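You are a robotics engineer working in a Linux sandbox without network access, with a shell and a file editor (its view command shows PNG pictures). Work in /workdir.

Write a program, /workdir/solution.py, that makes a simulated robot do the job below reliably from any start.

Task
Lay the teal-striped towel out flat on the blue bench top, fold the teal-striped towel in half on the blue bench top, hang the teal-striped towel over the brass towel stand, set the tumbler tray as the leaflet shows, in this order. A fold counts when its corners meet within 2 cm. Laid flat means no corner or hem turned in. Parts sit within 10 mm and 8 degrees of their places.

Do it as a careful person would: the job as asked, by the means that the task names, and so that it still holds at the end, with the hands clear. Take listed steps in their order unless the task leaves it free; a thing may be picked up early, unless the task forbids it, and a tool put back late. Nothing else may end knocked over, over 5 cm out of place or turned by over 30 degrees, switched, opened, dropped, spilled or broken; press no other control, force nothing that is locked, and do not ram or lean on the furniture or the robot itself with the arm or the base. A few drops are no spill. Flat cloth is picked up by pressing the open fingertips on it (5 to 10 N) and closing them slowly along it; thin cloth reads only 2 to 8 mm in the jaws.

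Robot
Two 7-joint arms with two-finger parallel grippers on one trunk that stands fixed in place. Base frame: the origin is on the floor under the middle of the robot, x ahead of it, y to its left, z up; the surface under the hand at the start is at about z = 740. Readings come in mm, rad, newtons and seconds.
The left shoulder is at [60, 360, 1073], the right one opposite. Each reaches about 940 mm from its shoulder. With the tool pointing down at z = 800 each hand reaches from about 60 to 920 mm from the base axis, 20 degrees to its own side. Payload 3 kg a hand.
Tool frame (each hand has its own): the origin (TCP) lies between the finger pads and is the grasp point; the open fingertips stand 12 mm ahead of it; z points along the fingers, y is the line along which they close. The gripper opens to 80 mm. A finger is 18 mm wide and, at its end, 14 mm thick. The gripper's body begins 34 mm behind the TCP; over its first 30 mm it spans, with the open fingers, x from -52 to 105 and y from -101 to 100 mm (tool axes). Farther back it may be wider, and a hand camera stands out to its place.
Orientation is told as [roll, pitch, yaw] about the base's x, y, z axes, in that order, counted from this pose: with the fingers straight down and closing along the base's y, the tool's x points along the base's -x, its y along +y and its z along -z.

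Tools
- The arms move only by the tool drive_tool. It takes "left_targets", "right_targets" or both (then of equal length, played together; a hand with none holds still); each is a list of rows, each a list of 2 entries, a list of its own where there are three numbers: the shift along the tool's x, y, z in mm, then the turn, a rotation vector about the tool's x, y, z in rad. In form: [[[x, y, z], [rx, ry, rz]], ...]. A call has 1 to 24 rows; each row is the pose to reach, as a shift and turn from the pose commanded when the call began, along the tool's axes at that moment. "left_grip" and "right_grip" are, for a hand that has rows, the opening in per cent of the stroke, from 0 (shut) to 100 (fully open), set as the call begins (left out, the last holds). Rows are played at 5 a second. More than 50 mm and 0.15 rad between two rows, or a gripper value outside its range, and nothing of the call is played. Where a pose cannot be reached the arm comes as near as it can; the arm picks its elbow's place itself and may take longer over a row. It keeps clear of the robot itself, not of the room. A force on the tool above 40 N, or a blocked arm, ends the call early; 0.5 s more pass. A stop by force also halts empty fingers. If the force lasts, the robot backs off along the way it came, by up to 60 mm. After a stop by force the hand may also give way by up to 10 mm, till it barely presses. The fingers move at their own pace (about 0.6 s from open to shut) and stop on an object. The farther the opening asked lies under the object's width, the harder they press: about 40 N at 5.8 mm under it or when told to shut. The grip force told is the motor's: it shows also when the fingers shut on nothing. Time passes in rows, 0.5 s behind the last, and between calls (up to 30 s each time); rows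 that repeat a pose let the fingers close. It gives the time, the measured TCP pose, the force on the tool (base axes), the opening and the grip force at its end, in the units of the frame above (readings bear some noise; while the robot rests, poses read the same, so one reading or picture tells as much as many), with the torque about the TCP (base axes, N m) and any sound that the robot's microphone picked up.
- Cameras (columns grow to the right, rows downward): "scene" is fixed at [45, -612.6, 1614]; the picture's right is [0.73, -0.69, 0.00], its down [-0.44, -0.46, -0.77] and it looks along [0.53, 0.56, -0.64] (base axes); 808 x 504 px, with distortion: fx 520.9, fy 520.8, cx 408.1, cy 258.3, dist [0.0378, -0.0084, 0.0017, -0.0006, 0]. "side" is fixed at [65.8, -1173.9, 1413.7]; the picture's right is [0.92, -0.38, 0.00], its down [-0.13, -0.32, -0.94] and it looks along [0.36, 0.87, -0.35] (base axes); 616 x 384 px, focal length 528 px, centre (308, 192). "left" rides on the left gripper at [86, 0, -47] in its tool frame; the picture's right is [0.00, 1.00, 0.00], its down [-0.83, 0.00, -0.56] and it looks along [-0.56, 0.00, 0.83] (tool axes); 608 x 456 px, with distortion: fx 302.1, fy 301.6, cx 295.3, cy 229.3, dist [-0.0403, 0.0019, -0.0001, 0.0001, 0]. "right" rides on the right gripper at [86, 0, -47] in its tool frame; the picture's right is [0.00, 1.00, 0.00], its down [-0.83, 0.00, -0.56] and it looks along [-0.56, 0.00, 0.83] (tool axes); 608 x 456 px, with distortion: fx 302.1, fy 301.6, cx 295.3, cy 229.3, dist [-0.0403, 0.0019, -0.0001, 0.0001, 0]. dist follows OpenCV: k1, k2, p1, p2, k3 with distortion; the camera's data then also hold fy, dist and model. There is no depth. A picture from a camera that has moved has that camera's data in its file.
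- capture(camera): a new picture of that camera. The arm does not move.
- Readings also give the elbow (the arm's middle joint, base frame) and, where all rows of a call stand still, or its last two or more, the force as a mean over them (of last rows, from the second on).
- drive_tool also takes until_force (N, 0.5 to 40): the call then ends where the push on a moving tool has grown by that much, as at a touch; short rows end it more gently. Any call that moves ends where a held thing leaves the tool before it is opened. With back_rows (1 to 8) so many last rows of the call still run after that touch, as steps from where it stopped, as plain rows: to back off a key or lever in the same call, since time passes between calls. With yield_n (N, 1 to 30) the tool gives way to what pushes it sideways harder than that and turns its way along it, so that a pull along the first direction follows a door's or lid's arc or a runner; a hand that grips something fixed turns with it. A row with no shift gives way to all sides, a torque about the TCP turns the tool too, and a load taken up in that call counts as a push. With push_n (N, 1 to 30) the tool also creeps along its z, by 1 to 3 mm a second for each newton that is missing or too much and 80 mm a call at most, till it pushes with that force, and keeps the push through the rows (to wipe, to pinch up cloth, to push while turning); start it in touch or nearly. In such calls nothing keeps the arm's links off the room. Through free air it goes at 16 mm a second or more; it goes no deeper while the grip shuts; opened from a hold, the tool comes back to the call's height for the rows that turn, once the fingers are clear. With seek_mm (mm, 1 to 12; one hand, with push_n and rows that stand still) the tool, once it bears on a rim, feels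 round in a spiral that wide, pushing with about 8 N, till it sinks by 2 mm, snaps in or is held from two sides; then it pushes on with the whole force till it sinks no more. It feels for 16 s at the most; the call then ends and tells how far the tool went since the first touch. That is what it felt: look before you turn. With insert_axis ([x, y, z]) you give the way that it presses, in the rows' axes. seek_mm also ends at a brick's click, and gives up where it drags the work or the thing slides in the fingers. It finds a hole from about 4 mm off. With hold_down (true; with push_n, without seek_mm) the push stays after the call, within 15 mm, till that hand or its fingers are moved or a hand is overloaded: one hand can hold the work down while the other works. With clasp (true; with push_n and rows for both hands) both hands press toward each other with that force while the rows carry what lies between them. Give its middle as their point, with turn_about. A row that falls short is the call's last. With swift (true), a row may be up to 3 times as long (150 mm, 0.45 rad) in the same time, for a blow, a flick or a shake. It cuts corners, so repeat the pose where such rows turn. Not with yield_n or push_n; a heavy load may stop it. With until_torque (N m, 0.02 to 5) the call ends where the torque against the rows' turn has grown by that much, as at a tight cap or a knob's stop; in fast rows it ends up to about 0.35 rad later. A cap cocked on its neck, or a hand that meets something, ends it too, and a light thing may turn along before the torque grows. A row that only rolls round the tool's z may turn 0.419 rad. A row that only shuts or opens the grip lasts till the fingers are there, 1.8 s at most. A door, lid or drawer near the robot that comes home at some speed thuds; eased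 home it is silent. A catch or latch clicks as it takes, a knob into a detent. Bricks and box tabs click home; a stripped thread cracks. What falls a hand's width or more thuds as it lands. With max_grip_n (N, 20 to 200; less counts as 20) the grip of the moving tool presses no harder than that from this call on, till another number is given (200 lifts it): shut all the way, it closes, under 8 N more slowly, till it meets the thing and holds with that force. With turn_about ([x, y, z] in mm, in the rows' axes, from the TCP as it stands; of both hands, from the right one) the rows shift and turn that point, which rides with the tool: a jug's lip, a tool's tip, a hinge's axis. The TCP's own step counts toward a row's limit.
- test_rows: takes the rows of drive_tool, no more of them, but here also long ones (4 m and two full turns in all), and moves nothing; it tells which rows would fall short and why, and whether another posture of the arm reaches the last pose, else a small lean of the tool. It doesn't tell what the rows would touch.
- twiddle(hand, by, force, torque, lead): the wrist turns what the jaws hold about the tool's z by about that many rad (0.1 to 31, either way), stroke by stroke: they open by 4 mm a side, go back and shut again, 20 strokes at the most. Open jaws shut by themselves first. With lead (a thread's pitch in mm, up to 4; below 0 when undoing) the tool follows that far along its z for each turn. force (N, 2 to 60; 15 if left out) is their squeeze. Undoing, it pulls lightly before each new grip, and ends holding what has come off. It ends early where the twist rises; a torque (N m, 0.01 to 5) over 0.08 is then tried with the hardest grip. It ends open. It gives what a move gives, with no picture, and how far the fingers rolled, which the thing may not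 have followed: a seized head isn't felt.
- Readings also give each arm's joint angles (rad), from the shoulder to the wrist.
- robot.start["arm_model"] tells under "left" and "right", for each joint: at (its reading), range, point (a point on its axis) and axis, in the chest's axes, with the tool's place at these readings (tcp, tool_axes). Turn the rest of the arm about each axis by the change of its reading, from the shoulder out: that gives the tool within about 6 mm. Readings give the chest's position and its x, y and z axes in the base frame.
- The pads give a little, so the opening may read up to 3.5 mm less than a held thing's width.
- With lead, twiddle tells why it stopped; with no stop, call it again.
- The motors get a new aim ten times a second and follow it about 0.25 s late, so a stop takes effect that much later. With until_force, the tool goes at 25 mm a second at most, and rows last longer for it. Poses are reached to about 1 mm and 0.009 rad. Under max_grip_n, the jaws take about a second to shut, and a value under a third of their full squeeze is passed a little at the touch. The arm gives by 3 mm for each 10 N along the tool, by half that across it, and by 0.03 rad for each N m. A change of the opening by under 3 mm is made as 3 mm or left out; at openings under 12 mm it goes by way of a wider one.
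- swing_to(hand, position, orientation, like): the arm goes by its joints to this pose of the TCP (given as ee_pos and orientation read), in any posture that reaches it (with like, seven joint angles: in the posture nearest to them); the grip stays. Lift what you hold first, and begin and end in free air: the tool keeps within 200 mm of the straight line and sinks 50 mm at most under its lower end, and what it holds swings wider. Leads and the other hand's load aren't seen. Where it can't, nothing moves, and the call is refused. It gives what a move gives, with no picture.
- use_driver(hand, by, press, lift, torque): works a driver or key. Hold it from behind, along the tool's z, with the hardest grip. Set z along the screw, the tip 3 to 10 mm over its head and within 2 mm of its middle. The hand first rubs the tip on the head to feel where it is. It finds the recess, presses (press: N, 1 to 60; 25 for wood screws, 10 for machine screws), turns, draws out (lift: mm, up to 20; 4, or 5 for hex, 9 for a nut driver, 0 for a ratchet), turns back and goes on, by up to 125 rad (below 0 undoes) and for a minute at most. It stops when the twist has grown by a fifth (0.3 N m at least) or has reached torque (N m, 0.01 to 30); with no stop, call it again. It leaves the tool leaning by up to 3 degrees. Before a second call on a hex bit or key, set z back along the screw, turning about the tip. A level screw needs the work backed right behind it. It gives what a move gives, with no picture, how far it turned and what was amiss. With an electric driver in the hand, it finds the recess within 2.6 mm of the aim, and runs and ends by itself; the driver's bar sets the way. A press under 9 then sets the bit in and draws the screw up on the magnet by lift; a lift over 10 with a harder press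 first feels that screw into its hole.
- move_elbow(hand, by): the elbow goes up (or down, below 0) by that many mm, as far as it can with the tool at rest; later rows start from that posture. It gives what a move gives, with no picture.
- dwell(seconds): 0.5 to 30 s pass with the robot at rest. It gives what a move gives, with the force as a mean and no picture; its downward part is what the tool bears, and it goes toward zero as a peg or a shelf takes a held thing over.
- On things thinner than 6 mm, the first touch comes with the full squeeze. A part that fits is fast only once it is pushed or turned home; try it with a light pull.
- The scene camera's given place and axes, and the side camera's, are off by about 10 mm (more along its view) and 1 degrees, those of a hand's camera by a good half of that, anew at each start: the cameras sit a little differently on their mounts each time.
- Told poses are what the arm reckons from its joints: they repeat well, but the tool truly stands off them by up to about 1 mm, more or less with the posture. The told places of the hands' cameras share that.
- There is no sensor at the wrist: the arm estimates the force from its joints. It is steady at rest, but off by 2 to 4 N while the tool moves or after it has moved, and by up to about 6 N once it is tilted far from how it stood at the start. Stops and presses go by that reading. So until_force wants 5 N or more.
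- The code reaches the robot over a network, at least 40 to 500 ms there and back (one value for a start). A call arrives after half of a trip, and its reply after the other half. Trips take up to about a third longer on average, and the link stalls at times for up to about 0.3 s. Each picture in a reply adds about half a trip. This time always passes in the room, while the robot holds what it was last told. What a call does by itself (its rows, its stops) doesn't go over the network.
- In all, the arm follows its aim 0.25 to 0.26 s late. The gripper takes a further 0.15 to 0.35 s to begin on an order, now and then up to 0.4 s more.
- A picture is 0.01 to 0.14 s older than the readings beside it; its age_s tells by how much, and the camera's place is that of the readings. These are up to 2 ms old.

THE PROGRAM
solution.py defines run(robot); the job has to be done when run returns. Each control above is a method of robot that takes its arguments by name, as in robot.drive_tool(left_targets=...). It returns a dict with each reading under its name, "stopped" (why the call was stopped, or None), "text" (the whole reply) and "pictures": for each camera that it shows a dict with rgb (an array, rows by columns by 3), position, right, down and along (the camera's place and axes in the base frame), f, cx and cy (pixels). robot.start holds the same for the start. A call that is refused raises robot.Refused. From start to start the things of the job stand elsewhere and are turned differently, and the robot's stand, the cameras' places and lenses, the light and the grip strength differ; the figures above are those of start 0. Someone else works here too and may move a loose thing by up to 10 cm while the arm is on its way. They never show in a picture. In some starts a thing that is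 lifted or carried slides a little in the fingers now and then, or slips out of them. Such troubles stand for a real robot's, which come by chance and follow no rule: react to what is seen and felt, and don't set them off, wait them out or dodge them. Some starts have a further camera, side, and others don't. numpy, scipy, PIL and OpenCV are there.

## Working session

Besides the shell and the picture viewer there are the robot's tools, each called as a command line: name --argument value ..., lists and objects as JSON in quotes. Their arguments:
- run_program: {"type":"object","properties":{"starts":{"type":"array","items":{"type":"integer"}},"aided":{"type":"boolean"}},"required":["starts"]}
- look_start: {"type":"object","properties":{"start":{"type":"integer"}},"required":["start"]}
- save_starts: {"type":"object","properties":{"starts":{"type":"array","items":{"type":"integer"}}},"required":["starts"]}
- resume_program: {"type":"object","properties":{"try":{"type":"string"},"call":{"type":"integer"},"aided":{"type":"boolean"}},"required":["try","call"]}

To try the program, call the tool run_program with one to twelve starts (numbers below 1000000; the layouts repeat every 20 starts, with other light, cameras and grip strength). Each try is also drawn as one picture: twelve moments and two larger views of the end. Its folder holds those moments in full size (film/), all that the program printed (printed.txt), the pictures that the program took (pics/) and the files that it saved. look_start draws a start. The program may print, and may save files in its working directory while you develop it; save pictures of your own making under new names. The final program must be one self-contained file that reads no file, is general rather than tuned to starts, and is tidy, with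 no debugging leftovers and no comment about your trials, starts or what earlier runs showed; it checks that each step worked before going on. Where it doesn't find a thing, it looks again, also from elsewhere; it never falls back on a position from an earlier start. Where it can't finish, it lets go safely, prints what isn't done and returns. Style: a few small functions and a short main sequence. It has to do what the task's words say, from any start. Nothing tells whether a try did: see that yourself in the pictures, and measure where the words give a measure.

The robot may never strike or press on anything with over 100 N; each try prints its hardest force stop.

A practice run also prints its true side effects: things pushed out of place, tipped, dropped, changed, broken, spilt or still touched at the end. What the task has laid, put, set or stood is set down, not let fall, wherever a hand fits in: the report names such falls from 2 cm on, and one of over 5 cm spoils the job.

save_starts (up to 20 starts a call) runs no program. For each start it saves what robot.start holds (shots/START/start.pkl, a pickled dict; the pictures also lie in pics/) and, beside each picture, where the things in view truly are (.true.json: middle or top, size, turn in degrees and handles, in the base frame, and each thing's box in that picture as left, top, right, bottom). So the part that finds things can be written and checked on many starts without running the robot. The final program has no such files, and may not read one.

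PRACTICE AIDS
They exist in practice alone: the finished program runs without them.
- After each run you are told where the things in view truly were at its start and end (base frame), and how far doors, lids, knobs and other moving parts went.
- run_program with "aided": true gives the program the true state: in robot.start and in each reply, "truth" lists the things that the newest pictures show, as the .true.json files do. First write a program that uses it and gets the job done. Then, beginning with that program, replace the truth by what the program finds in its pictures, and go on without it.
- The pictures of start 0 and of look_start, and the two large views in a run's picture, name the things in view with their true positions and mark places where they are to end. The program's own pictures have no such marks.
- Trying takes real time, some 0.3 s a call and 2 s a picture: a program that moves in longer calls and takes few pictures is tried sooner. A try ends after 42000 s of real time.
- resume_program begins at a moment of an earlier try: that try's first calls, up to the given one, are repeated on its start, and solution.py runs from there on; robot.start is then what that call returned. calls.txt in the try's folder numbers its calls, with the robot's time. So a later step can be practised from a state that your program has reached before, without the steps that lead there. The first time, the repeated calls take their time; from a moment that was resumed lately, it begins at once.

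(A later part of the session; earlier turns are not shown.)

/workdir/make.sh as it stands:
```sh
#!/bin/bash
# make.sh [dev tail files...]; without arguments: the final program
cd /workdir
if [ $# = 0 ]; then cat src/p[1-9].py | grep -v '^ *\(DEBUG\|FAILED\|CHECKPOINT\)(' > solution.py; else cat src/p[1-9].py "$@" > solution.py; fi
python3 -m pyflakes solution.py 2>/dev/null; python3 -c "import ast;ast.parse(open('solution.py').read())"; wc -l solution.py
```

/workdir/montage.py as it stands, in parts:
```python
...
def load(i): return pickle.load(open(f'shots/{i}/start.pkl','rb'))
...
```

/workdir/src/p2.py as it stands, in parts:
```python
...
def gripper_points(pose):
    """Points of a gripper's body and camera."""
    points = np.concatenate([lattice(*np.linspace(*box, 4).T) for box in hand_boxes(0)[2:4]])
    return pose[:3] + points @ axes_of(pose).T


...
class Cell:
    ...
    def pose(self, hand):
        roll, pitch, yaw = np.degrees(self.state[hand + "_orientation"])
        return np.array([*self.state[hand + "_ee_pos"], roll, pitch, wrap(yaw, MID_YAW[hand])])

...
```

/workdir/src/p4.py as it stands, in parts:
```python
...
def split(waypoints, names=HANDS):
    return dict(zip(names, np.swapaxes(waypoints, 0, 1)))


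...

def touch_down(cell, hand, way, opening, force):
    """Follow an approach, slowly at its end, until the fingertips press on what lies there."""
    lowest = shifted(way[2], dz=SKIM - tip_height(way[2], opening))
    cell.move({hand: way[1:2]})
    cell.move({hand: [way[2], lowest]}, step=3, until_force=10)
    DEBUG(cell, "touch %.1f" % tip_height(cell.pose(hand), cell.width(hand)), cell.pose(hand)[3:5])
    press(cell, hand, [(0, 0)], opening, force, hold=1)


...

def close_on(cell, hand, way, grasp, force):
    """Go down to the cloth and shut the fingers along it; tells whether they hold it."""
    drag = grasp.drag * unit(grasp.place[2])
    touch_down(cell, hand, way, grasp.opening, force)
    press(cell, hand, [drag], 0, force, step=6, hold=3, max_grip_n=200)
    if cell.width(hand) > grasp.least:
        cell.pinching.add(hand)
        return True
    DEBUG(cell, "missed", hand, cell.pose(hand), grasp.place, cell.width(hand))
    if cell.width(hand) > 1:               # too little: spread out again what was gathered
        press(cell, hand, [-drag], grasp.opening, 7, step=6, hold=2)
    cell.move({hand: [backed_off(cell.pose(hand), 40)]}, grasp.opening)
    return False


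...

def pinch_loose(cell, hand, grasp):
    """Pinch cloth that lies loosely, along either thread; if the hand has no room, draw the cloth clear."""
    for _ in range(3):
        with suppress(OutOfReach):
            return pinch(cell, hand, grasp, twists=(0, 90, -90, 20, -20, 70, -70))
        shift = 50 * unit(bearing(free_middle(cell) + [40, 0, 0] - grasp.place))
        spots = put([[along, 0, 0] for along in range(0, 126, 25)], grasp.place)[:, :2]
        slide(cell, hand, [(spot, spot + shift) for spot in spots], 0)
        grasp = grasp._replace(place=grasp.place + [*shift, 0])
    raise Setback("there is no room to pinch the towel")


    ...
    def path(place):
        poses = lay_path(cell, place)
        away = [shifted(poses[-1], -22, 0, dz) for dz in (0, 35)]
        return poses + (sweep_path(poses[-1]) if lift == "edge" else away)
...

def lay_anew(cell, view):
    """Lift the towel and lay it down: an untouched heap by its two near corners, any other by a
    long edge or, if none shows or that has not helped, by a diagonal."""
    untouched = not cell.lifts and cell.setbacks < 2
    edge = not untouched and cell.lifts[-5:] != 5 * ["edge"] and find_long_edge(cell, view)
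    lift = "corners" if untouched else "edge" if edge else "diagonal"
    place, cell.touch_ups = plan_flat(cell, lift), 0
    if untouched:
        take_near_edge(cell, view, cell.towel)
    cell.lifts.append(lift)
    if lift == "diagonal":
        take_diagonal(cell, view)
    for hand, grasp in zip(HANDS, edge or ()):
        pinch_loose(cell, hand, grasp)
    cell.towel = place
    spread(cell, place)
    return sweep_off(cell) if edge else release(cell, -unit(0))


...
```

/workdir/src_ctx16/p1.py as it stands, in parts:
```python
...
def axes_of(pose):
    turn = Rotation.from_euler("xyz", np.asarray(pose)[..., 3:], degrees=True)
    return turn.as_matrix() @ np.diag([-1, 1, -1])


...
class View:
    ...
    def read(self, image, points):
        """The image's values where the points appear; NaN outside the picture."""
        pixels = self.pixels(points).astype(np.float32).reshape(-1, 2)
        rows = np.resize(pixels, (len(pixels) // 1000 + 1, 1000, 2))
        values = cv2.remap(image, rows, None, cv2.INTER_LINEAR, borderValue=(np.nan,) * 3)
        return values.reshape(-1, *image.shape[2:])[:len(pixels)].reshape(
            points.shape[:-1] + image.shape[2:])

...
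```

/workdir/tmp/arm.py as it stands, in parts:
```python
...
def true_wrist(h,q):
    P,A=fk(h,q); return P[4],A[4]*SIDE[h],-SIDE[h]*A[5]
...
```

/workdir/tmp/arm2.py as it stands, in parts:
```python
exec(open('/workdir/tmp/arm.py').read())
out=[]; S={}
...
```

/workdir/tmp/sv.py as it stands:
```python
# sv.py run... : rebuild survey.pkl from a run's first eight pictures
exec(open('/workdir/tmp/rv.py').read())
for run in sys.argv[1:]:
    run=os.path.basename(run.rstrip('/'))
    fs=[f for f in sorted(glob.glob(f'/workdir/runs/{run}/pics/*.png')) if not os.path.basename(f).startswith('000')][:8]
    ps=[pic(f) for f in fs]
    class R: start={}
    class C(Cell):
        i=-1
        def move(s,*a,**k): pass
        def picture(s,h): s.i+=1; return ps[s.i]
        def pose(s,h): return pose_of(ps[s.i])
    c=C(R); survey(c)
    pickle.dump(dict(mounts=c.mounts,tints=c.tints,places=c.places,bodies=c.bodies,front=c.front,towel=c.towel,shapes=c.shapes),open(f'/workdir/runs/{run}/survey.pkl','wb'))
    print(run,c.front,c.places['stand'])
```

resume_program --try "129_start1451" --call 73

```text
start 1451: the program ran to its end; ended at 264 s after 52 calls; force stops 0; side effects: none; picture: runs/131_start1451/film.png
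truly, at the start (base frame, mm): 
truly, at the end (base frame, mm): 
[264.0] END
```

```bash
cd /workdir && cat > tmp/aa.py <<'E'
exec(open('/workdir/tmp/arm.py').read())
def balls(h,d):
    q,p,o,e=d[h]; w,f,b=true_wrist(h,q); pose=np.r_[p,np.degrees(o)]; z=axes_of(pose)[:,2]
    B=[(w,60),(w+75*b,60),(w+75*b+80*f,50),(w+40*b+160*f,60),(w+240*f,60),(pose[:3]-207*z,55),(pose[:3]-240*z,50),(pose[:3]-140*z,50)]
    B+=[(g,0) for g in gripper_points(pose)]
    return np.array([c for c,_ in B]),np.array([r for _,r in B])
best={}
for f in sorted(glob.glob('/workdir/runs/*/joints.txt')):
    for l in open(f):
        d=json.loads(l)
        if np.linalg.norm(np.subtract(d['left'][1],d['right'][1]))>600: continue
        (a,ra),(b,rb)=balls('left',d),balls('right',d)
        D=cdist(a,b)-ra[:,None]-rb; i,j=np.unravel_index(D.argmin(),D.shape)
        w=d['where']; w=w.split('>')[0]+'..'+'>'.join([x for x in w.split('>')[1:] if x not in ('close_on','touch_down','press','go','lay_anew','pinch_loose')][-3:])
        best.setdefault(w,[]).append((round(D.min()),min(int(i),8),min(int(j),8),f.split('/')[-2].replace('start',''),round(d['t'])))
for w,v in sorted(best.items(),key=lambda kv:min(kv[1]))[:22]: print(w,len(v),sorted(v)[:3])
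E
python3 tmp/aa.py
```

```text
fold_step..pinch 574 [(-38, 8, 1, '113_1307', 156), (-37, 8, 1, '113_1307', 154), (-37, 8, 1, '113_1307', 158)]
hang_step.. 120 [(-20, 2, 5, '111_1202', 197), (-19, 2, 5, '111_1208', 222), (-19, 2, 5, '113_1302', 246)]
hang_step..carry 110 [(-17, 2, 5, '111_1202', 194), (-16, 2, 5, '124_1421', 255), (-15, 2, 5, '113_1302', 242)]
flat_step..overview>park>unwind 1 [(-16, 1, 8, '124_1413', 185)]
carry.. 2 [(-14, 2, 1, '116_1303', 224), (13, 3, 8, '116_1303', 220)]
.. 16 [(-14, 2, 1, '116_1303', 226), (-11, 2, 1, '117_1303', 231), (-10, 2, 1, '119_1303', 230)]
carry..carry 14 [(-13, 2, 1, '117_1303', 229), (-13, 2, 1, '119_1303', 228), (-11, 2, 1, '118_1303', 226)]
flat_step..slide 24 [(-12, 2, 6, '129_1449', 126), (-10, 2, 6, '124_1409', 119), (22, 1, 1, '109_1219', 338)]
hang_step..pinch 368 [(-12, 8, 5, '111_1209', 185), (-12, 8, 6, '111_1211', 216), (-6, 8, 1, '111_1201', 237)]
let_go..open_and_rise>grip 26 [(-8, 1, 8, '124_1413', 179), (-7, 6, 6, '129_1449', 157), (-1, 6, 6, '129_1449', 154)]
flat_step..take_diagonal>take_lowest_corner>trail 84 [(-8, 2, 8, '129_1451', 155), (-5, 2, 8, '124_1411', 125), (25, 1, 8, '113_1312', 175)]
let_go..lay_down>put_down>release 24 [(-7, 1, 8, '124_1413', 178), (-1, 6, 6, '129_1449', 152), (2, 6, 6, '129_1449', 151)]
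let_go..open_and_rise 26 [(-7, 6, 6, '129_1449', 155), (-7, 6, 6, '129_1449', 158), (-6, 1, 8, '124_1413', 184)]
flat_step..touch_up>smooth>slide 180 [(-7, 8, 3, '124_1413', 1063), (-7, 8, 3, '124_1413', 1073), (-2, 8, 4, '124_1413', 1083)]
lift_to_rail..carry>carry 12 [(-5, 1, 8, '117_1303', 217), (5, 1, 8, '118_1303', 214), (5, 1, 8, '119_1303', 215)]
let_go..lay_down>put_down 12 [(-5, 1, 8, '124_1413', 176), (0, 6, 6, '129_1449', 150), (49, 6, 5, '113_1300', 180)]
flat_step..spread>carry 407 [(-3, 6, 6, '129_1449', 145), (45, 1, 6, '113_1300', 174), (50, 1, 1, '109_1223', 49)]
let_go.. 34 [(-3, 6, 6, '129_1449', 148), (7, 8, 8, '124_1413', 171), (13, 2, 5, '124_1413', 1227)]
let_go..lay_down>trail 19 [(-2, 2, 8, '124_1411', 75), (85, 1, 8, '124_1413', 782), (126, 1, 8, '111_1203', 76)]
at..carry 10 [(2, 1, 1, '130_1303', 221), (20, 1, 1, '130_1303', 226), (62, 1, 1, '130_1303', 214)]
hang_step..lift_to_rail>carry 134 [(2, 2, 5, '129_1447', 908), (2, 3, 5, '129_1458', 236), (3, 1, 8, '129_1443', 218)]
flat_step..take_diagonal>take_lowest_corner>pinch 170 [(8, 8, 8, '124_1413', 168), (9, 8, 8, '124_1413', 161), (10, 8, 8, '124_1413', 156)]
```

```bash
cd /workdir && ./make.sh && awk 'length>120' solution.py | wc -l; grep -n "DEBUG\|FAILED\|CHECKPOINT\|open(\|pickle\|truth" solution.py; grep -n "print(" solution.py; cp solution.py solution_cand_16.py; rm -rf src_ctx16; cp -r src src_ctx16; python3 - <<'E'
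import ast,re
s=open('/workdir/solution.py').read(); t=ast.parse(s)
names=[n.name for n in ast.walk(t) if isinstance(n,(ast.FunctionDef,ast.ClassDef))]+[x.id for n in t.body if isinstance(n,ast.Assign) for tg in n.targets for x in ast.walk(tg) if isinstance(x,ast.Name)]
print('unused:',[n for n in set(names) if len(re.findall(r'\b'+n+r'\b',s))<2])
print('longest:',sorted(((n.end_lineno-n.lineno+1,n.name) for n in ast.walk(t) if isinstance(n,ast.FunctionDef)),reverse=True)[:5])
E
```

```text
1792 solution.py
0
1789:        print("The job is done.")
1792:        print("Not done: %s (%s)." % ("; ".join(to_do), reason))
unused: ['FAR_LEFT', 'run']
longest: [(30, 'classify'), (24, 'survey'), (24, 'calibrate'), (22, 'move_fallen_mat'), (20, 'move')]
```

run_program --starts '[1500,1501,1502,1503,1504,1505,1506,1507,1508,1509,1510,1511]'

```text
start 1500: the program ran to its end; ended at 417 s after 272 calls; force stops 0; side effects: none; picture: runs/132_start1500/film.png
truly, at the start (base frame, mm): 
truly, at the end (base frame, mm): teal-striped towel middle [516.0, 411.0, 913.0], its own corners [[662.0, 431.0, 863.0], [376.0, 428.0, 862.0], [369.0, 422.0, 850.0], [662.0, 424.0, 851.0]], 13% lying open; blue bench top top [615.0, 20.0, 740.0], turned -90.0 degrees; tumbler tray middle [405.0, -219.0, 744.0], turned -82.0 degrees; round mat middle [412.0, -267.0, 749.0], turned 117.0 degrees; tooth glass middle [400.0, -170.0, 795.0], turned -114.0 degrees; round mat middle [399.0, -174.0, 749.0], turned 116.0 degrees; tooth glass middle [412.0, -261.0, 795.0], turned -62.0 degrees
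The job is done.

start 1501: the program ran to its end; ended at 1244 s after 653 calls; force stops 0; side effects: none; picture: runs/132_start1501/film.png
truly, at the start (base frame, mm): 
truly, at the end (base frame, mm): teal-striped towel middle [607.0, 411.0, 913.0], its own corners [[463.0, 430.0, 847.0], [754.0, 418.0, 852.0], [752.0, 430.0, 866.0], [460.0, 434.0, 862.0]], 13% lying open; blue bench top top [715.0, 20.0, 740.0], turned -90.0 degrees; tumbler tray middle [479.0, -163.0, 744.0], turned 85.0 degrees; round mat middle [475.0, -211.0, 749.0], turned 115.0 degrees; tooth glass middle [486.0, -113.0, 795.0], turned -70.0 degrees; round mat middle [484.0, -117.0, 749.0], turned 115.0 degrees; tooth glass middle [477.0, -208.0, 795.0], turned -67.0 degrees
The job is done.

start 1502: the program ran to its end; ended at 338 s after 233 calls; force stops 0; side effects: none; picture: runs/132_start1502/film.png
truly, at the start (base frame, mm): 
truly, at the end (base frame, mm): teal-striped towel middle [560.0, 361.0, 913.0], its own corners [[703.0, 383.0, 860.0], [412.0, 379.0, 867.0], [415.0, 376.0, 853.0], [705.0, 377.0, 852.0]], 14% lying open; blue bench top top [665.0, -30.0, 740.0], turned -90.0 degrees; tumbler tray middle [426.0, -336.0, 744.0], turned 80.0 degrees; round mat middle [419.0, -381.0, 749.0], turned 117.0 degrees; tooth glass middle [436.0, -287.0, 795.0], turned -56.0 degrees; round mat middle [432.0, -288.0, 749.0], turned -56.0 degrees; tooth glass middle [419.0, -379.0, 795.0], turned -48.0 degrees
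The job is done.

start 1503: the program ran to its end; ended at 377 s after 254 calls; force stops 0; side effects: none; picture: runs/132_start1503/film.png
truly, at the start (base frame, mm): teal-striped towel middle [614.0, 87.0, 760.0], its own corners [[484.0, 23.0, 743.0], [598.0, 62.0, 743.0], [721.0, 75.0, 762.0], [536.0, 245.0, 744.0]], 33% lying open; blue bench top top [815.0, 20.0, 740.0], turned -90.0 degrees; tumbler tray middle [548.0, -314.0, 744.0], turned 85.0 degrees; round mat middle [838.0, -199.0, 784.0], turned -18.0 degrees; tooth glass middle [678.0, -289.0, 783.0], turned -87.0 degrees; round mat middle [824.0, -241.0, 784.0], turned -18.0 degrees; tooth glass middle [719.0, -385.0, 783.0], turned -122.0 degrees
truly, at the end (base frame, mm): teal-striped towel middle [695.0, 409.0, 913.0], its own corners [[841.0, 435.0, 869.0], [547.0, 428.0, 882.0], [550.0, 424.0, 858.0], [837.0, 435.0, 858.0]], 13% lying open; blue bench top top [815.0, 20.0, 740.0], turned -90.0 degrees; tumbler tray middle [548.0, -314.0, 744.0], turned 85.0 degrees; round mat middle [546.0, -360.0, 749.0], turned 118.0 degrees; tooth glass middle [553.0, -265.0, 795.0], turned -102.0 degrees; round mat middle [551.0, -268.0, 749.0], turned 117.0 degrees; tooth glass middle [544.0, -361.0, 795.0], turned -123.0 degrees
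The job is done.

start 1504: the program ran to its end; ended at 386 s after 255 calls; force stops 0; side effects: none; picture: runs/132_start1504/film.png
truly, at the start (base frame, mm): 
truly, at the end (base frame, mm): teal-striped towel middle [564.0, 461.0, 913.0], its own corners [[706.0, 483.0, 858.0], [416.0, 477.0, 867.0], [421.0, 475.0, 846.0], [714.0, 475.0, 851.0]], 13% lying open; blue bench top top [665.0, 70.0, 740.0], turned -90.0 degrees; tumbler tray middle [430.0, -276.0, 744.0], turned 83.0 degrees; round mat middle [423.0, -325.0, 749.0], turned 115.0 degrees; tooth glass middle [437.0, -230.0, 795.0], turned -43.0 degrees; round mat middle [436.0, -232.0, 749.0], turned 115.0 degrees; tooth glass middle [428.0, -321.0, 795.0], turned -118.0 degrees
The job is done.

start 1505: the program ran to its end; ended at 725 s after 403 calls; force stops 0; side effects: none; picture: runs/132_start1505/film.png
truly, at the start (base frame, mm): 
truly, at the end (base frame, mm): teal-striped towel middle [455.0, 261.0, 912.0], its own corners [[314.0, 286.0, 856.0], [602.0, 292.0, 861.0], [603.0, 267.0, 856.0], [310.0, 277.0, 845.0]], 13% lying open; blue bench top top [565.0, -130.0, 740.0], turned -90.0 degrees; tumbler tray middle [319.0, -377.0, 744.0], turned -95.0 degrees; round mat middle [318.0, -425.0, 749.0], turned 132.0 degrees; tooth glass middle [326.0, -330.0, 795.0], turned -65.0 degrees; round mat middle [323.0, -333.0, 749.0], turned 100.0 degrees; tooth glass middle [318.0, -426.0, 795.0], turned -175.0 degrees; coaster rack middle [450.0, -353.0, 757.0], turned -59.0 degrees
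The job is done.

start 1506: the program ran to its end; ended at 364 s after 265 calls; force stops 0; side effects: none; picture: runs/132_start1506/film.png
truly, at the start (base frame, mm): 
truly, at the end (base frame, mm): teal-striped towel middle [461.0, 261.0, 913.0], its own corners [[605.0, 284.0, 862.0], [315.0, 278.0, 863.0], [315.0, 274.0, 849.0], [609.0, 278.0, 853.0]], 14% lying open; blue bench top top [565.0, -130.0, 740.0], turned -90.0 degrees; tumbler tray middle [331.0, -588.0, 744.0], turned 69.0 degrees; round mat middle [315.0, -633.0, 749.0], turned 117.0 degrees; tooth glass middle [351.0, -540.0, 795.0], turned -103.0 degrees; round mat middle [350.0, -543.0, 749.0], turned 117.0 degrees; tooth glass middle [315.0, -630.0, 795.0], turned -69.0 degrees; coaster rack middle [399.0, -346.0, 757.0], turned -108.0 degrees
The job is done.

start 1507: the program ran to its end; ended at 465 s after 275 calls; force stops 0; side effects: none; picture: runs/132_start1507/film.png
truly, at the start (base frame, mm): 
truly, at the end (base frame, mm): teal-striped towel middle [511.0, 360.0, 913.0], its own corners [[657.0, 384.0, 859.0], [366.0, 380.0, 868.0], [362.0, 372.0, 853.0], [655.0, 373.0, 850.0]], 14% lying open; blue bench top top [615.0, -30.0, 740.0], turned -90.0 degrees; tumbler tray middle [391.0, -383.0, 744.0], turned 99.0 degrees; round mat middle [398.0, -430.0, 749.0], turned 116.0 degrees; tooth glass middle [383.0, -336.0, 795.0], turned -97.0 degrees; round mat middle [382.0, -334.0, 749.0], turned -55.0 degrees; tooth glass middle [399.0, -429.0, 795.0], turned -95.0 degrees; coaster rack middle [598.0, -273.0, 757.0], turned -69.0 degrees
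The job is done.

start 1508: the program ran to its end; ended at 406 s after 255 calls; force stops 0; side effects: none; picture: runs/132_start1508/film.png
truly, at the start (base frame, mm): 
truly, at the end (base frame, mm): teal-striped towel middle [463.0, 361.0, 913.0], its own corners [[607.0, 382.0, 856.0], [325.0, 375.0, 851.0], [320.0, 370.0, 839.0], [613.0, 376.0, 848.0]], 14% lying open; blue bench top top [565.0, -30.0, 740.0], turned -90.0 degrees; tumbler tray middle [333.0, -440.0, 744.0], turned -107.0 degrees; round mat middle [319.0, -485.0, 749.0], turned 117.0 degrees; tooth glass middle [348.0, -394.0, 795.0], turned -78.0 degrees; round mat middle [346.0, -397.0, 749.0], turned 99.0 degrees; tooth glass middle [321.0, -484.0, 795.0], turned -121.0 degrees; coaster rack middle [528.0, -285.0, 757.0], turned -121.0 degrees
The job is done.

start 1509: the program ran to its end; ended at 595 s after 322 calls; force stops 0; side effects: none; picture: runs/132_start1509/film.png
truly, at the start (base frame, mm): 
truly, at the end (base frame, mm): teal-striped towel middle [458.0, 461.0, 913.0], its own corners [[608.0, 481.0, 864.0], [319.0, 482.0, 861.0], [312.0, 480.0, 848.0], [604.0, 472.0, 854.0]], 13% lying open; blue bench top top [565.0, 70.0, 740.0], turned -90.0 degrees; tumbler tray middle [302.0, -295.0, 744.0], turned -96.0 degrees; round mat middle [299.0, -344.0, 749.0], turned 116.0 degrees; tooth glass middle [311.0, -247.0, 795.0], turned -70.0 degrees; round mat middle [308.0, -246.0, 749.0], turned -56.0 degrees; tooth glass middle [300.0, -343.0, 795.0], turned -107.0 degrees
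The job is done.

start 1510: the program ran to its end; ended at 332 s after 248 calls; force stops 0; side effects: none; picture: runs/132_start1510/film.png
truly, at the start (base frame, mm): 
truly, at the end (base frame, mm): teal-striped towel middle [465.0, 261.0, 913.0], its own corners [[608.0, 282.0, 859.0], [320.0, 280.0, 862.0], [320.0, 275.0, 848.0], [612.0, 274.0, 849.0]], 13% lying open; blue bench top top [565.0, -130.0, 740.0], turned -90.0 degrees; tumbler tray middle [309.0, -570.0, 744.0], turned 106.0 degrees; round mat middle [322.0, -618.0, 749.0], turned 116.0 degrees; tooth glass middle [298.0, -525.0, 795.0], turned -95.0 degrees; round mat middle [296.0, -527.0, 749.0], turned 113.0 degrees; tooth glass middle [321.0, -615.0, 795.0], turned -47.0 degrees; coaster rack middle [533.0, -370.0, 757.0], turned -84.0 degrees
The job is done.

start 1511: the program ran to its end; ended at 405 s after 278 calls; force stops 0; side effects: none; picture: runs/132_start1511/film.png
truly, at the start (base frame, mm): 
truly, at the end (base frame, mm): teal-striped towel middle [460.0, 461.0, 913.0], its own corners [[607.0, 483.0, 859.0], [313.0, 478.0, 860.0], [315.0, 474.0, 845.0], [608.0, 475.0, 850.0]], 13% lying open; blue bench top top [565.0, 70.0, 740.0], turned -90.0 degrees; tumbler tray middle [305.0, -231.0, 744.0], turned 88.0 degrees; round mat middle [303.0, -278.0, 749.0], turned 118.0 degrees; tooth glass middle [306.0, -185.0, 795.0], turned -86.0 degrees; round mat middle [307.0, -186.0, 749.0], turned 115.0 degrees; tooth glass middle [306.0, -279.0, 795.0], turned -176.0 degrees
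The job is done.
```

```bash
cd /workdir && python3 tmp/sv.py runs/132_* >/dev/null; python3 tmp/chk.py '132_*'; for d in runs/132_*; do echo $d $(grep dwell $d/calls.txt | awk '{print $2}' | tr '\n' ' '); done
```

```text
runs/132_start1500
runs/132_start1501 221.6 440.6 570.0
runs/132_start1502
runs/132_start1503
runs/132_start1504 281.5
runs/132_start1505 67.8
runs/132_start1506
runs/132_start1507
runs/132_start1508
runs/132_start1509 482.2
runs/132_start1510
runs/132_start1511 338.4Traceback (most recent call last):
  File "/workdir/tmp/chk.py", line 21, in <module>
    lower=hem_corners([view(run,info[i][0],4),view(run,info[i+1][0],4)],corner_model,hem,60)
TypeError: hem_corners() missing 1 required positional argument: 'least'
```

View /workdir/tmp/s.png

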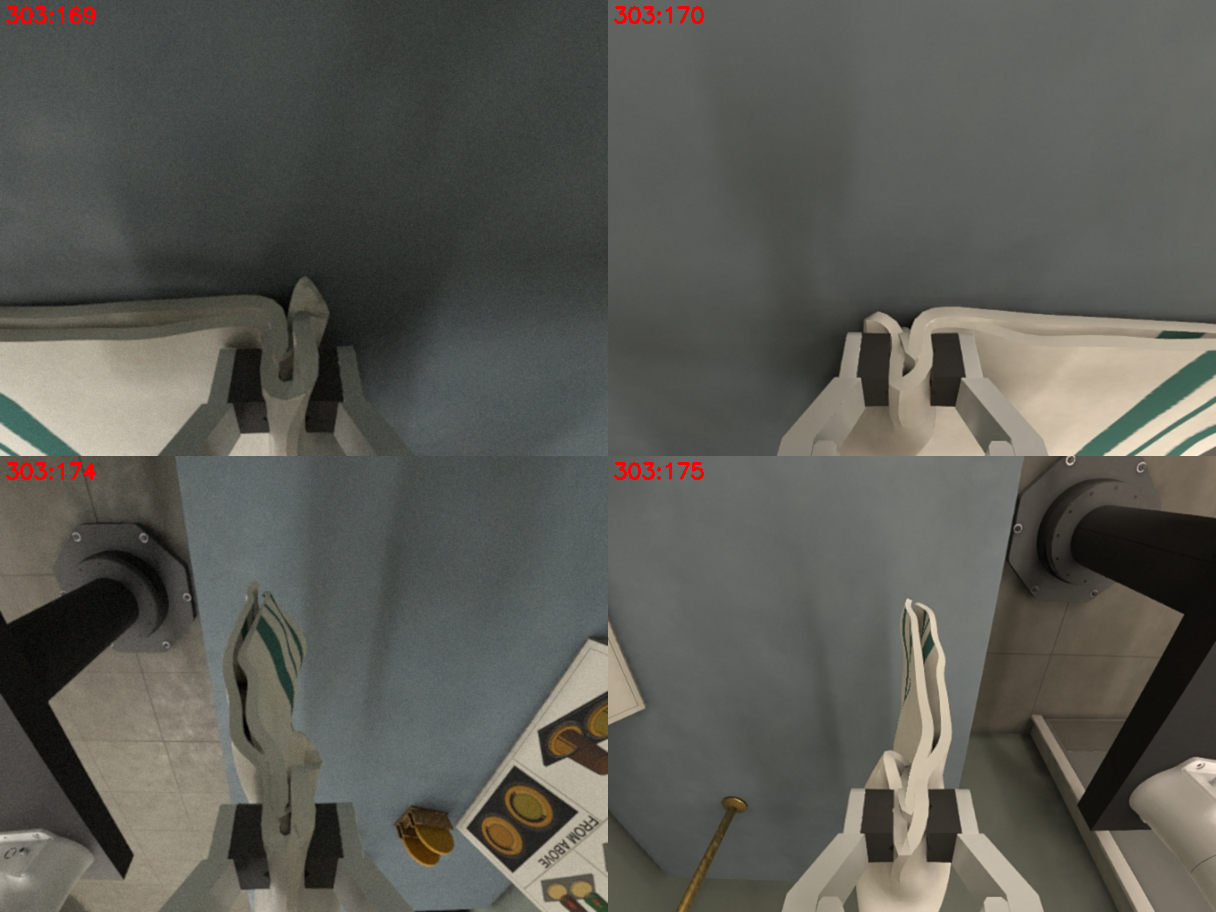

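View /workdir/tmp/s2.png

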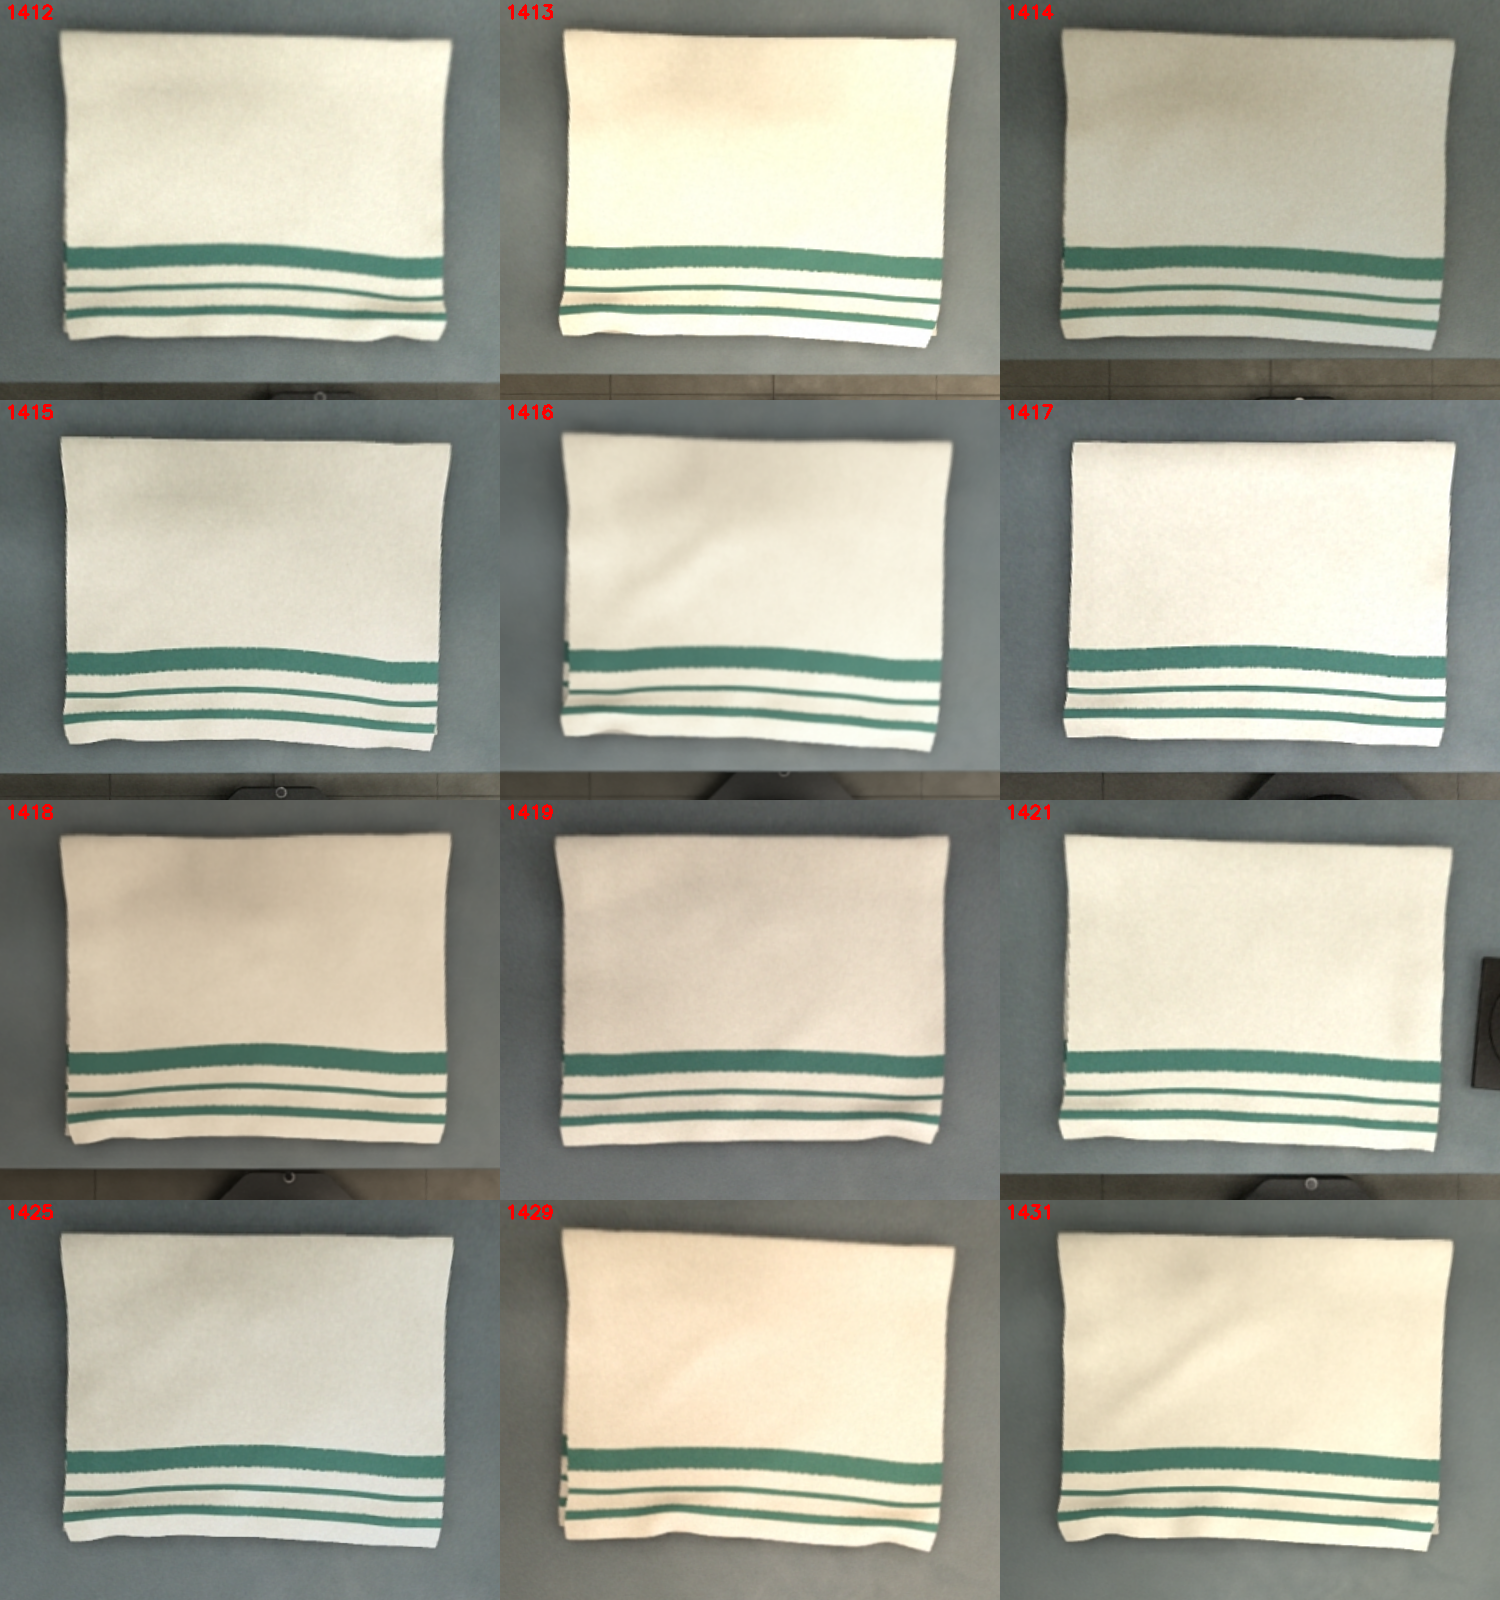

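```bash
cd /workdir && grep -n "hem_corners" tmp/chk.py; sed -i 's/corner_model,hem,60)/corner_model,hem,60,.5)/; s/,120)/,120,.4)/' tmp/chk.py; grep -n "hem_corners" tmp/chk.py; python3 tmp/chk.py '132_*'; ls -l tmp/s.png tmp/s2.png
```

```text
21:    lower=hem_corners([view(run,info[i][0],4),view(run,info[i+1][0],4)],corner_model,hem,60)
26:        try: upper=hem_corners([v,v],upper_model,hem_place(lower),120); break
21:    lower=hem_corners([view(run,info[i][0],4),view(run,info[i+1][0],4)],corner_model,hem,60,.5)
26:        try: upper=hem_corners([v,v],upper_model,hem_place(lower),120,.4); break
132_start1500 flat: short 5 blunt 9 folds 1 corner gaps [ 6. 10.] [ -6.   2. -10.  -3.]
132_start1501 flat: short 6 blunt 5 folds 1 corner gaps [ 5. 16.] [ -5.  -2. -14.  -7.]
132_start1502 flat: short 5 blunt 6 folds 1 corner gaps [7. 9.] [-5. -4. -7. -5.]
132_start1503 flat: short 6 blunt 6 folds 1 corner gaps [ 5. 11.] [ -5.  -2. -11.  -3.]
132_start1504 flat: short 8 blunt 6 folds 1 corner gaps [ 4. 12.] [ -4.  -1. -12.  -3.]
132_start1505 flat: short 1 blunt 3 folds 1 corner gaps [ 9. 14.] [ -8.  -3. -14.   0.]
132_start1506 flat: short 5 blunt 5 folds 1 corner gaps [4. 7.] [-4. -1. -7. -2.]
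132_start1507 flat: short 5 blunt 6 folds 1 corner gaps [ 6. 11.] [ -6.  -1. -11.   0.]
132_start1508 flat: short 6 blunt 6 folds 1 corner gaps [ 7. 13.] [ -7.   2. -13.  -4.]
132_start1509 flat: short 7 blunt 6 folds 1 corner gaps [ 5. 12.] [ -5.  -0. -10.   6.]
132_start1510 flat: short 6 blunt 6 folds 1 corner gaps [ 6. 13.] [ -5.   4. -11.  -8.]
132_start1511 flat: short 6 blunt 6 folds 1 corner gaps [ 5. 11.] [-5.  2. -9. -5.]
-rw-r--r-- 1 agent agent 2340058 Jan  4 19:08 tmp/s.png
-rw-r--r-- 1 agent agent 2172077 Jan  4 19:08 tmp/s2.png
```

View /workdir/tmp/s.png

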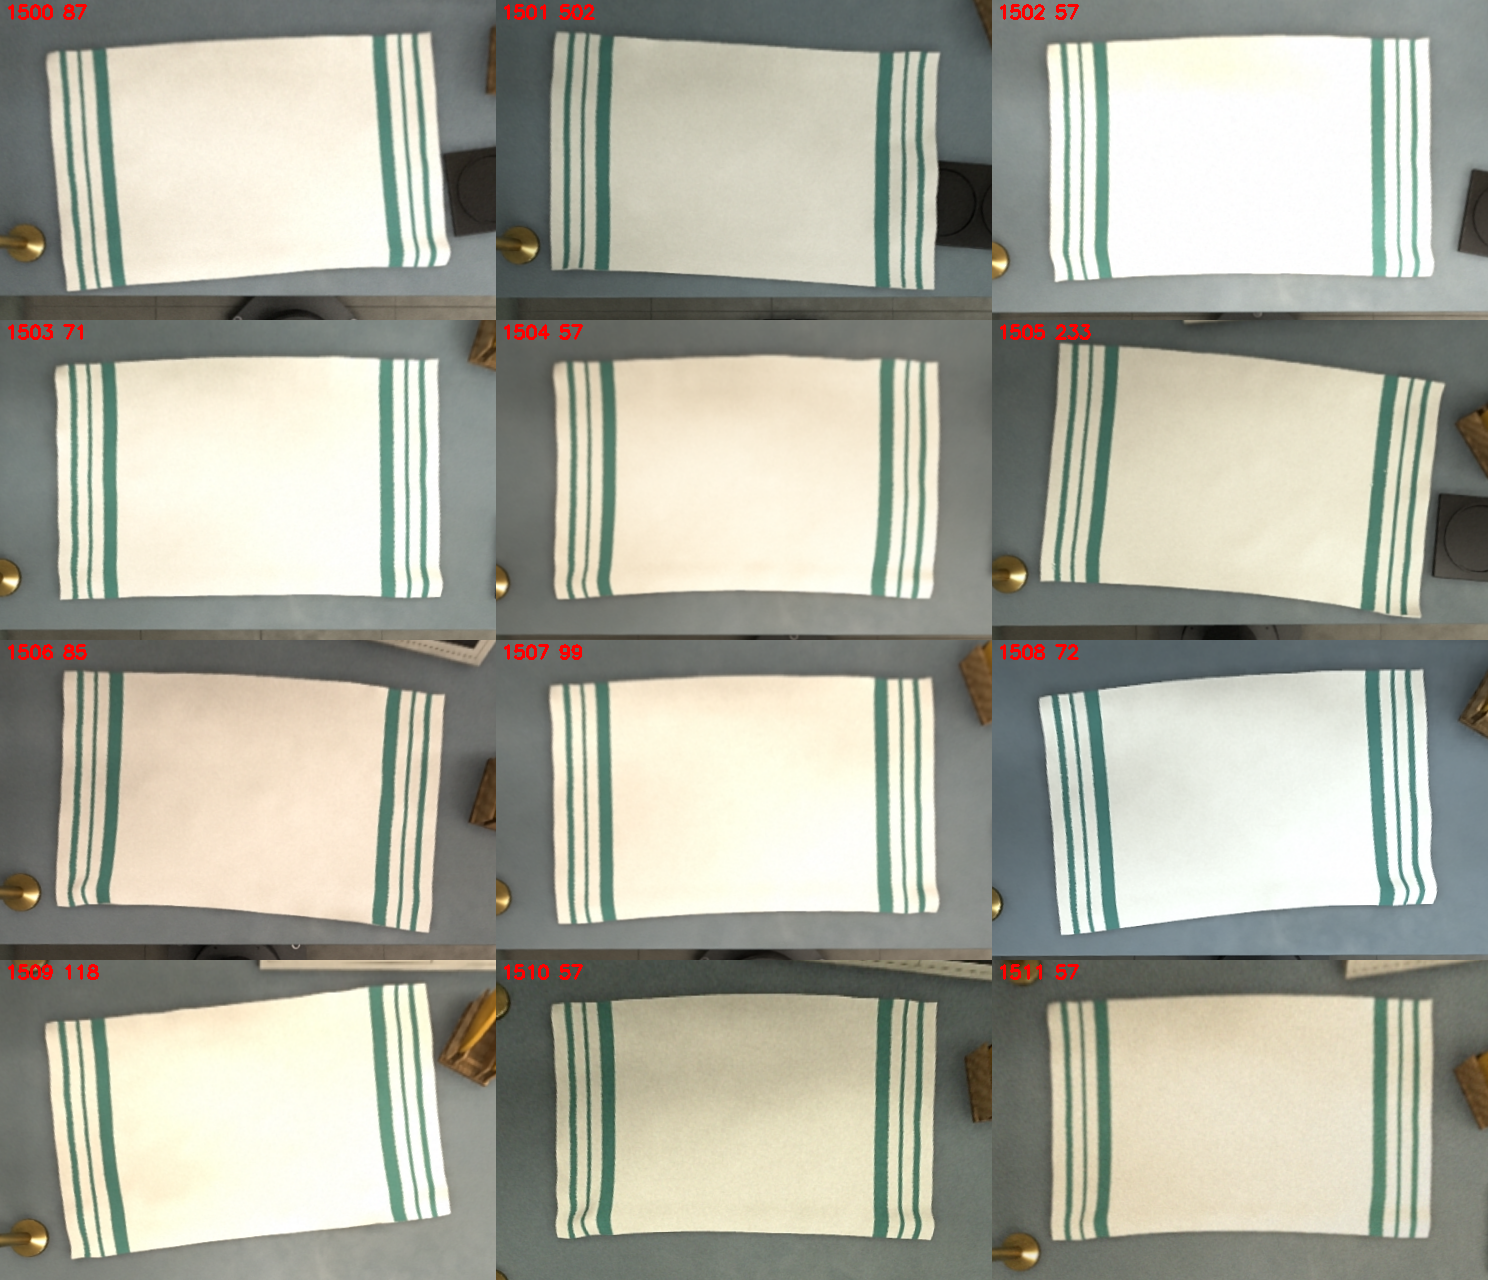

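View /workdir/tmp/s2.png

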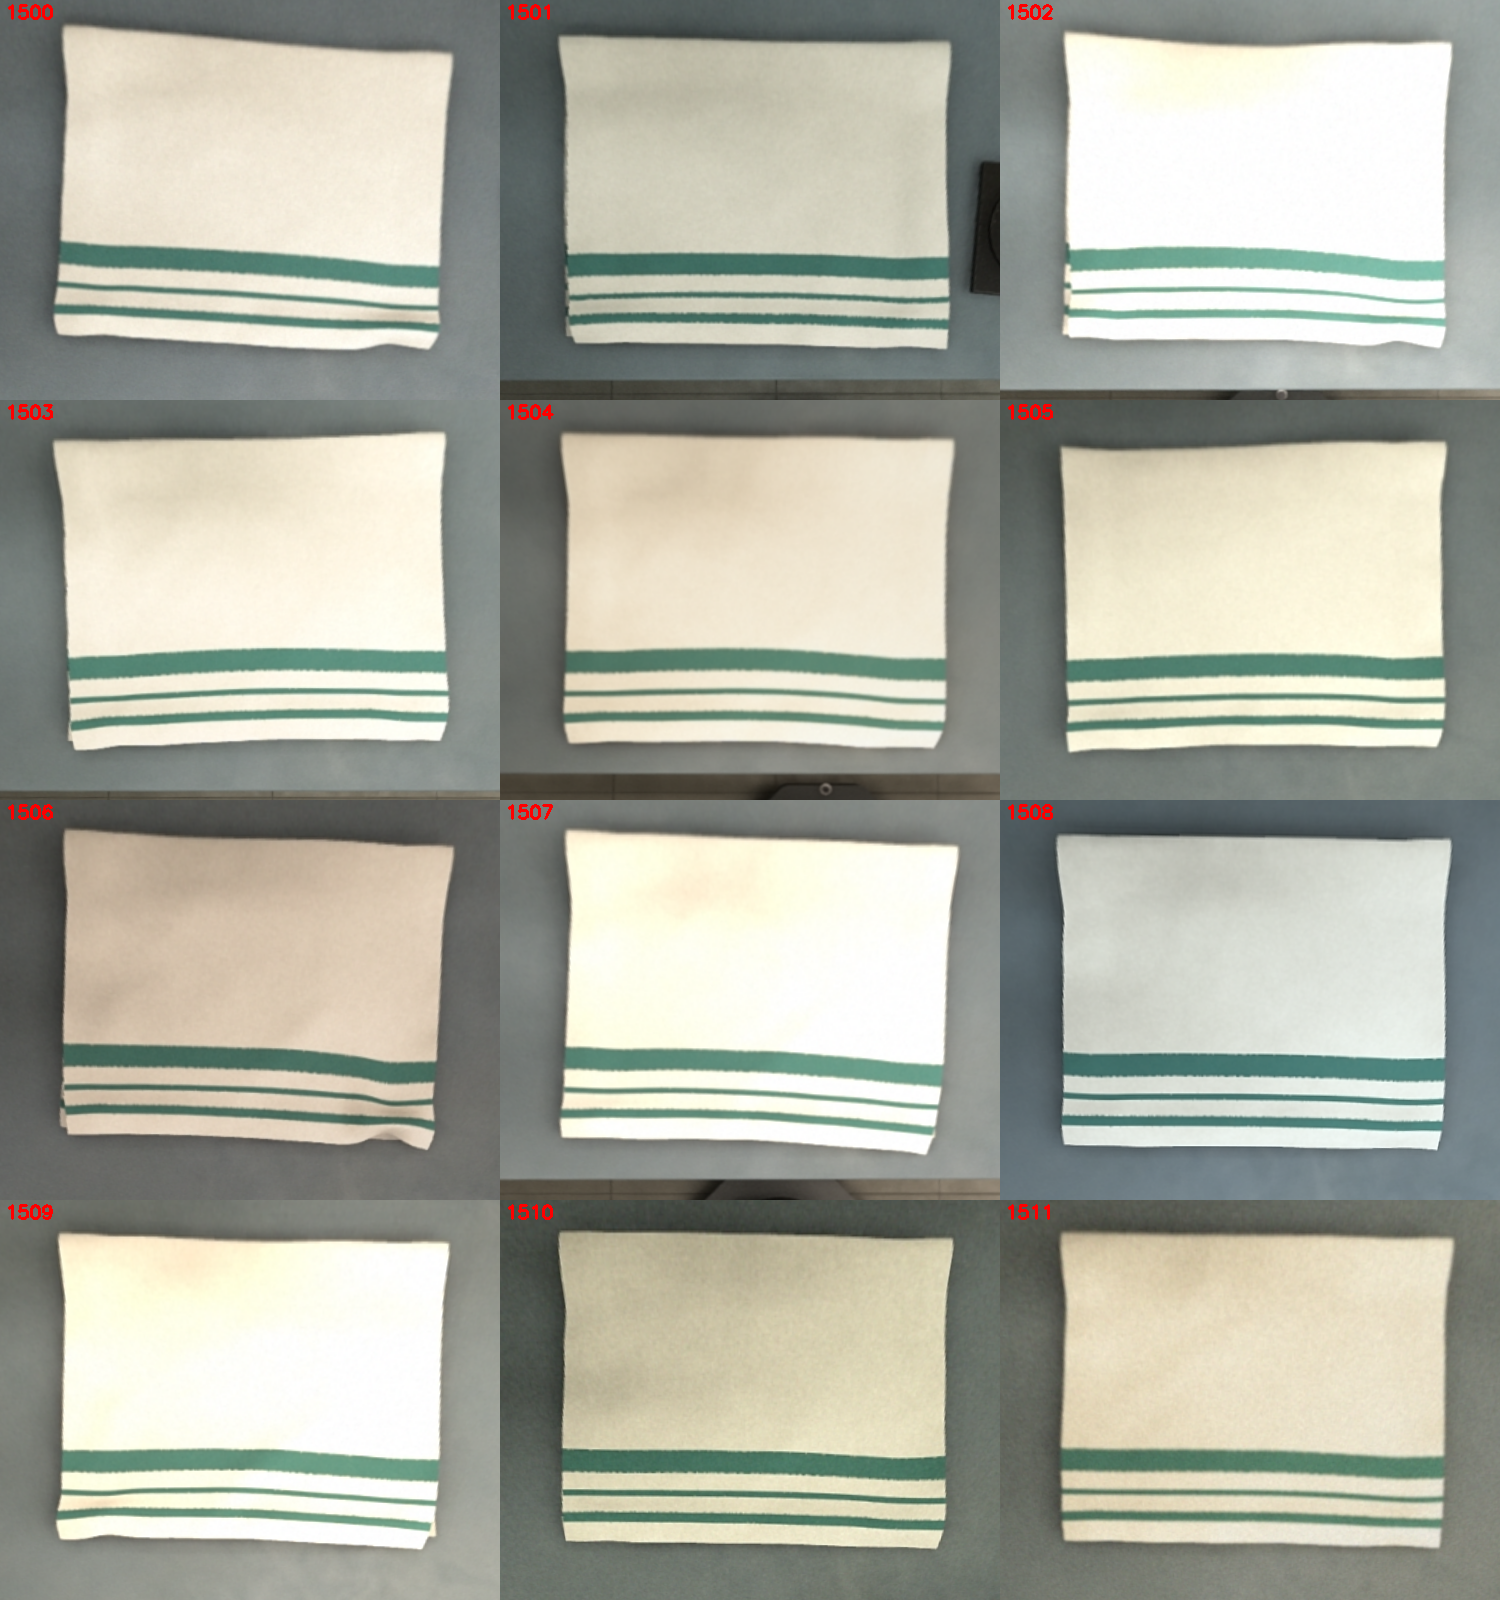

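```bash
cd /workdir && ls runs/132_start1503; python3 - <<'E'
import glob,json,os,re
calls=[l.split() for l in open('/workdir/runs/132_start1503/calls.txt')]
caps=[c for c in calls if 'capture' in c[-1]]
fs=sorted((f for f in glob.glob('/workdir/runs/132_start1503/pics/*.json') if 'true' not in f and not os.path.basename(f).startswith('000')),key=lambda f:int(os.path.basename(f).split('_')[0]))
for c,f in list(zip(caps,fs))[18:30]: print(c[:2],os.path.basename(f),[round(x) for x in json.load(open(f))['position']])
E
```

```text
calls.txt
film
film.png
pics
printed.txt
solution.py
survey.pkl
['96', '157.5'] 117_left.json [611, 325, 909]
['97', '157.7'] 118_right.json [611, -100, 908]
['105', '170.1'] 128_left.json [510, 107, 1108]
['110', '173.0'] 133_left.json [510, 108, 1108]
['113', '177.1'] 136_left.json [690, 328, 902]
['120', '191.1'] 144_right.json [706, -114, 904]
['137', '236.8'] 165_left.json [564, 407, 1281]
['142', '241.3'] 170_right.json [439, -378, 1012]
['145', '244.6'] 174_right.json [756, -173, 969]
['160', '269.7'] 190_right.json [438, -378, 1012]
['163', '271.5'] 193_right.json [438, -377, 1013]
['166', '274.9'] 197_right.json [754, -172, 967]
```

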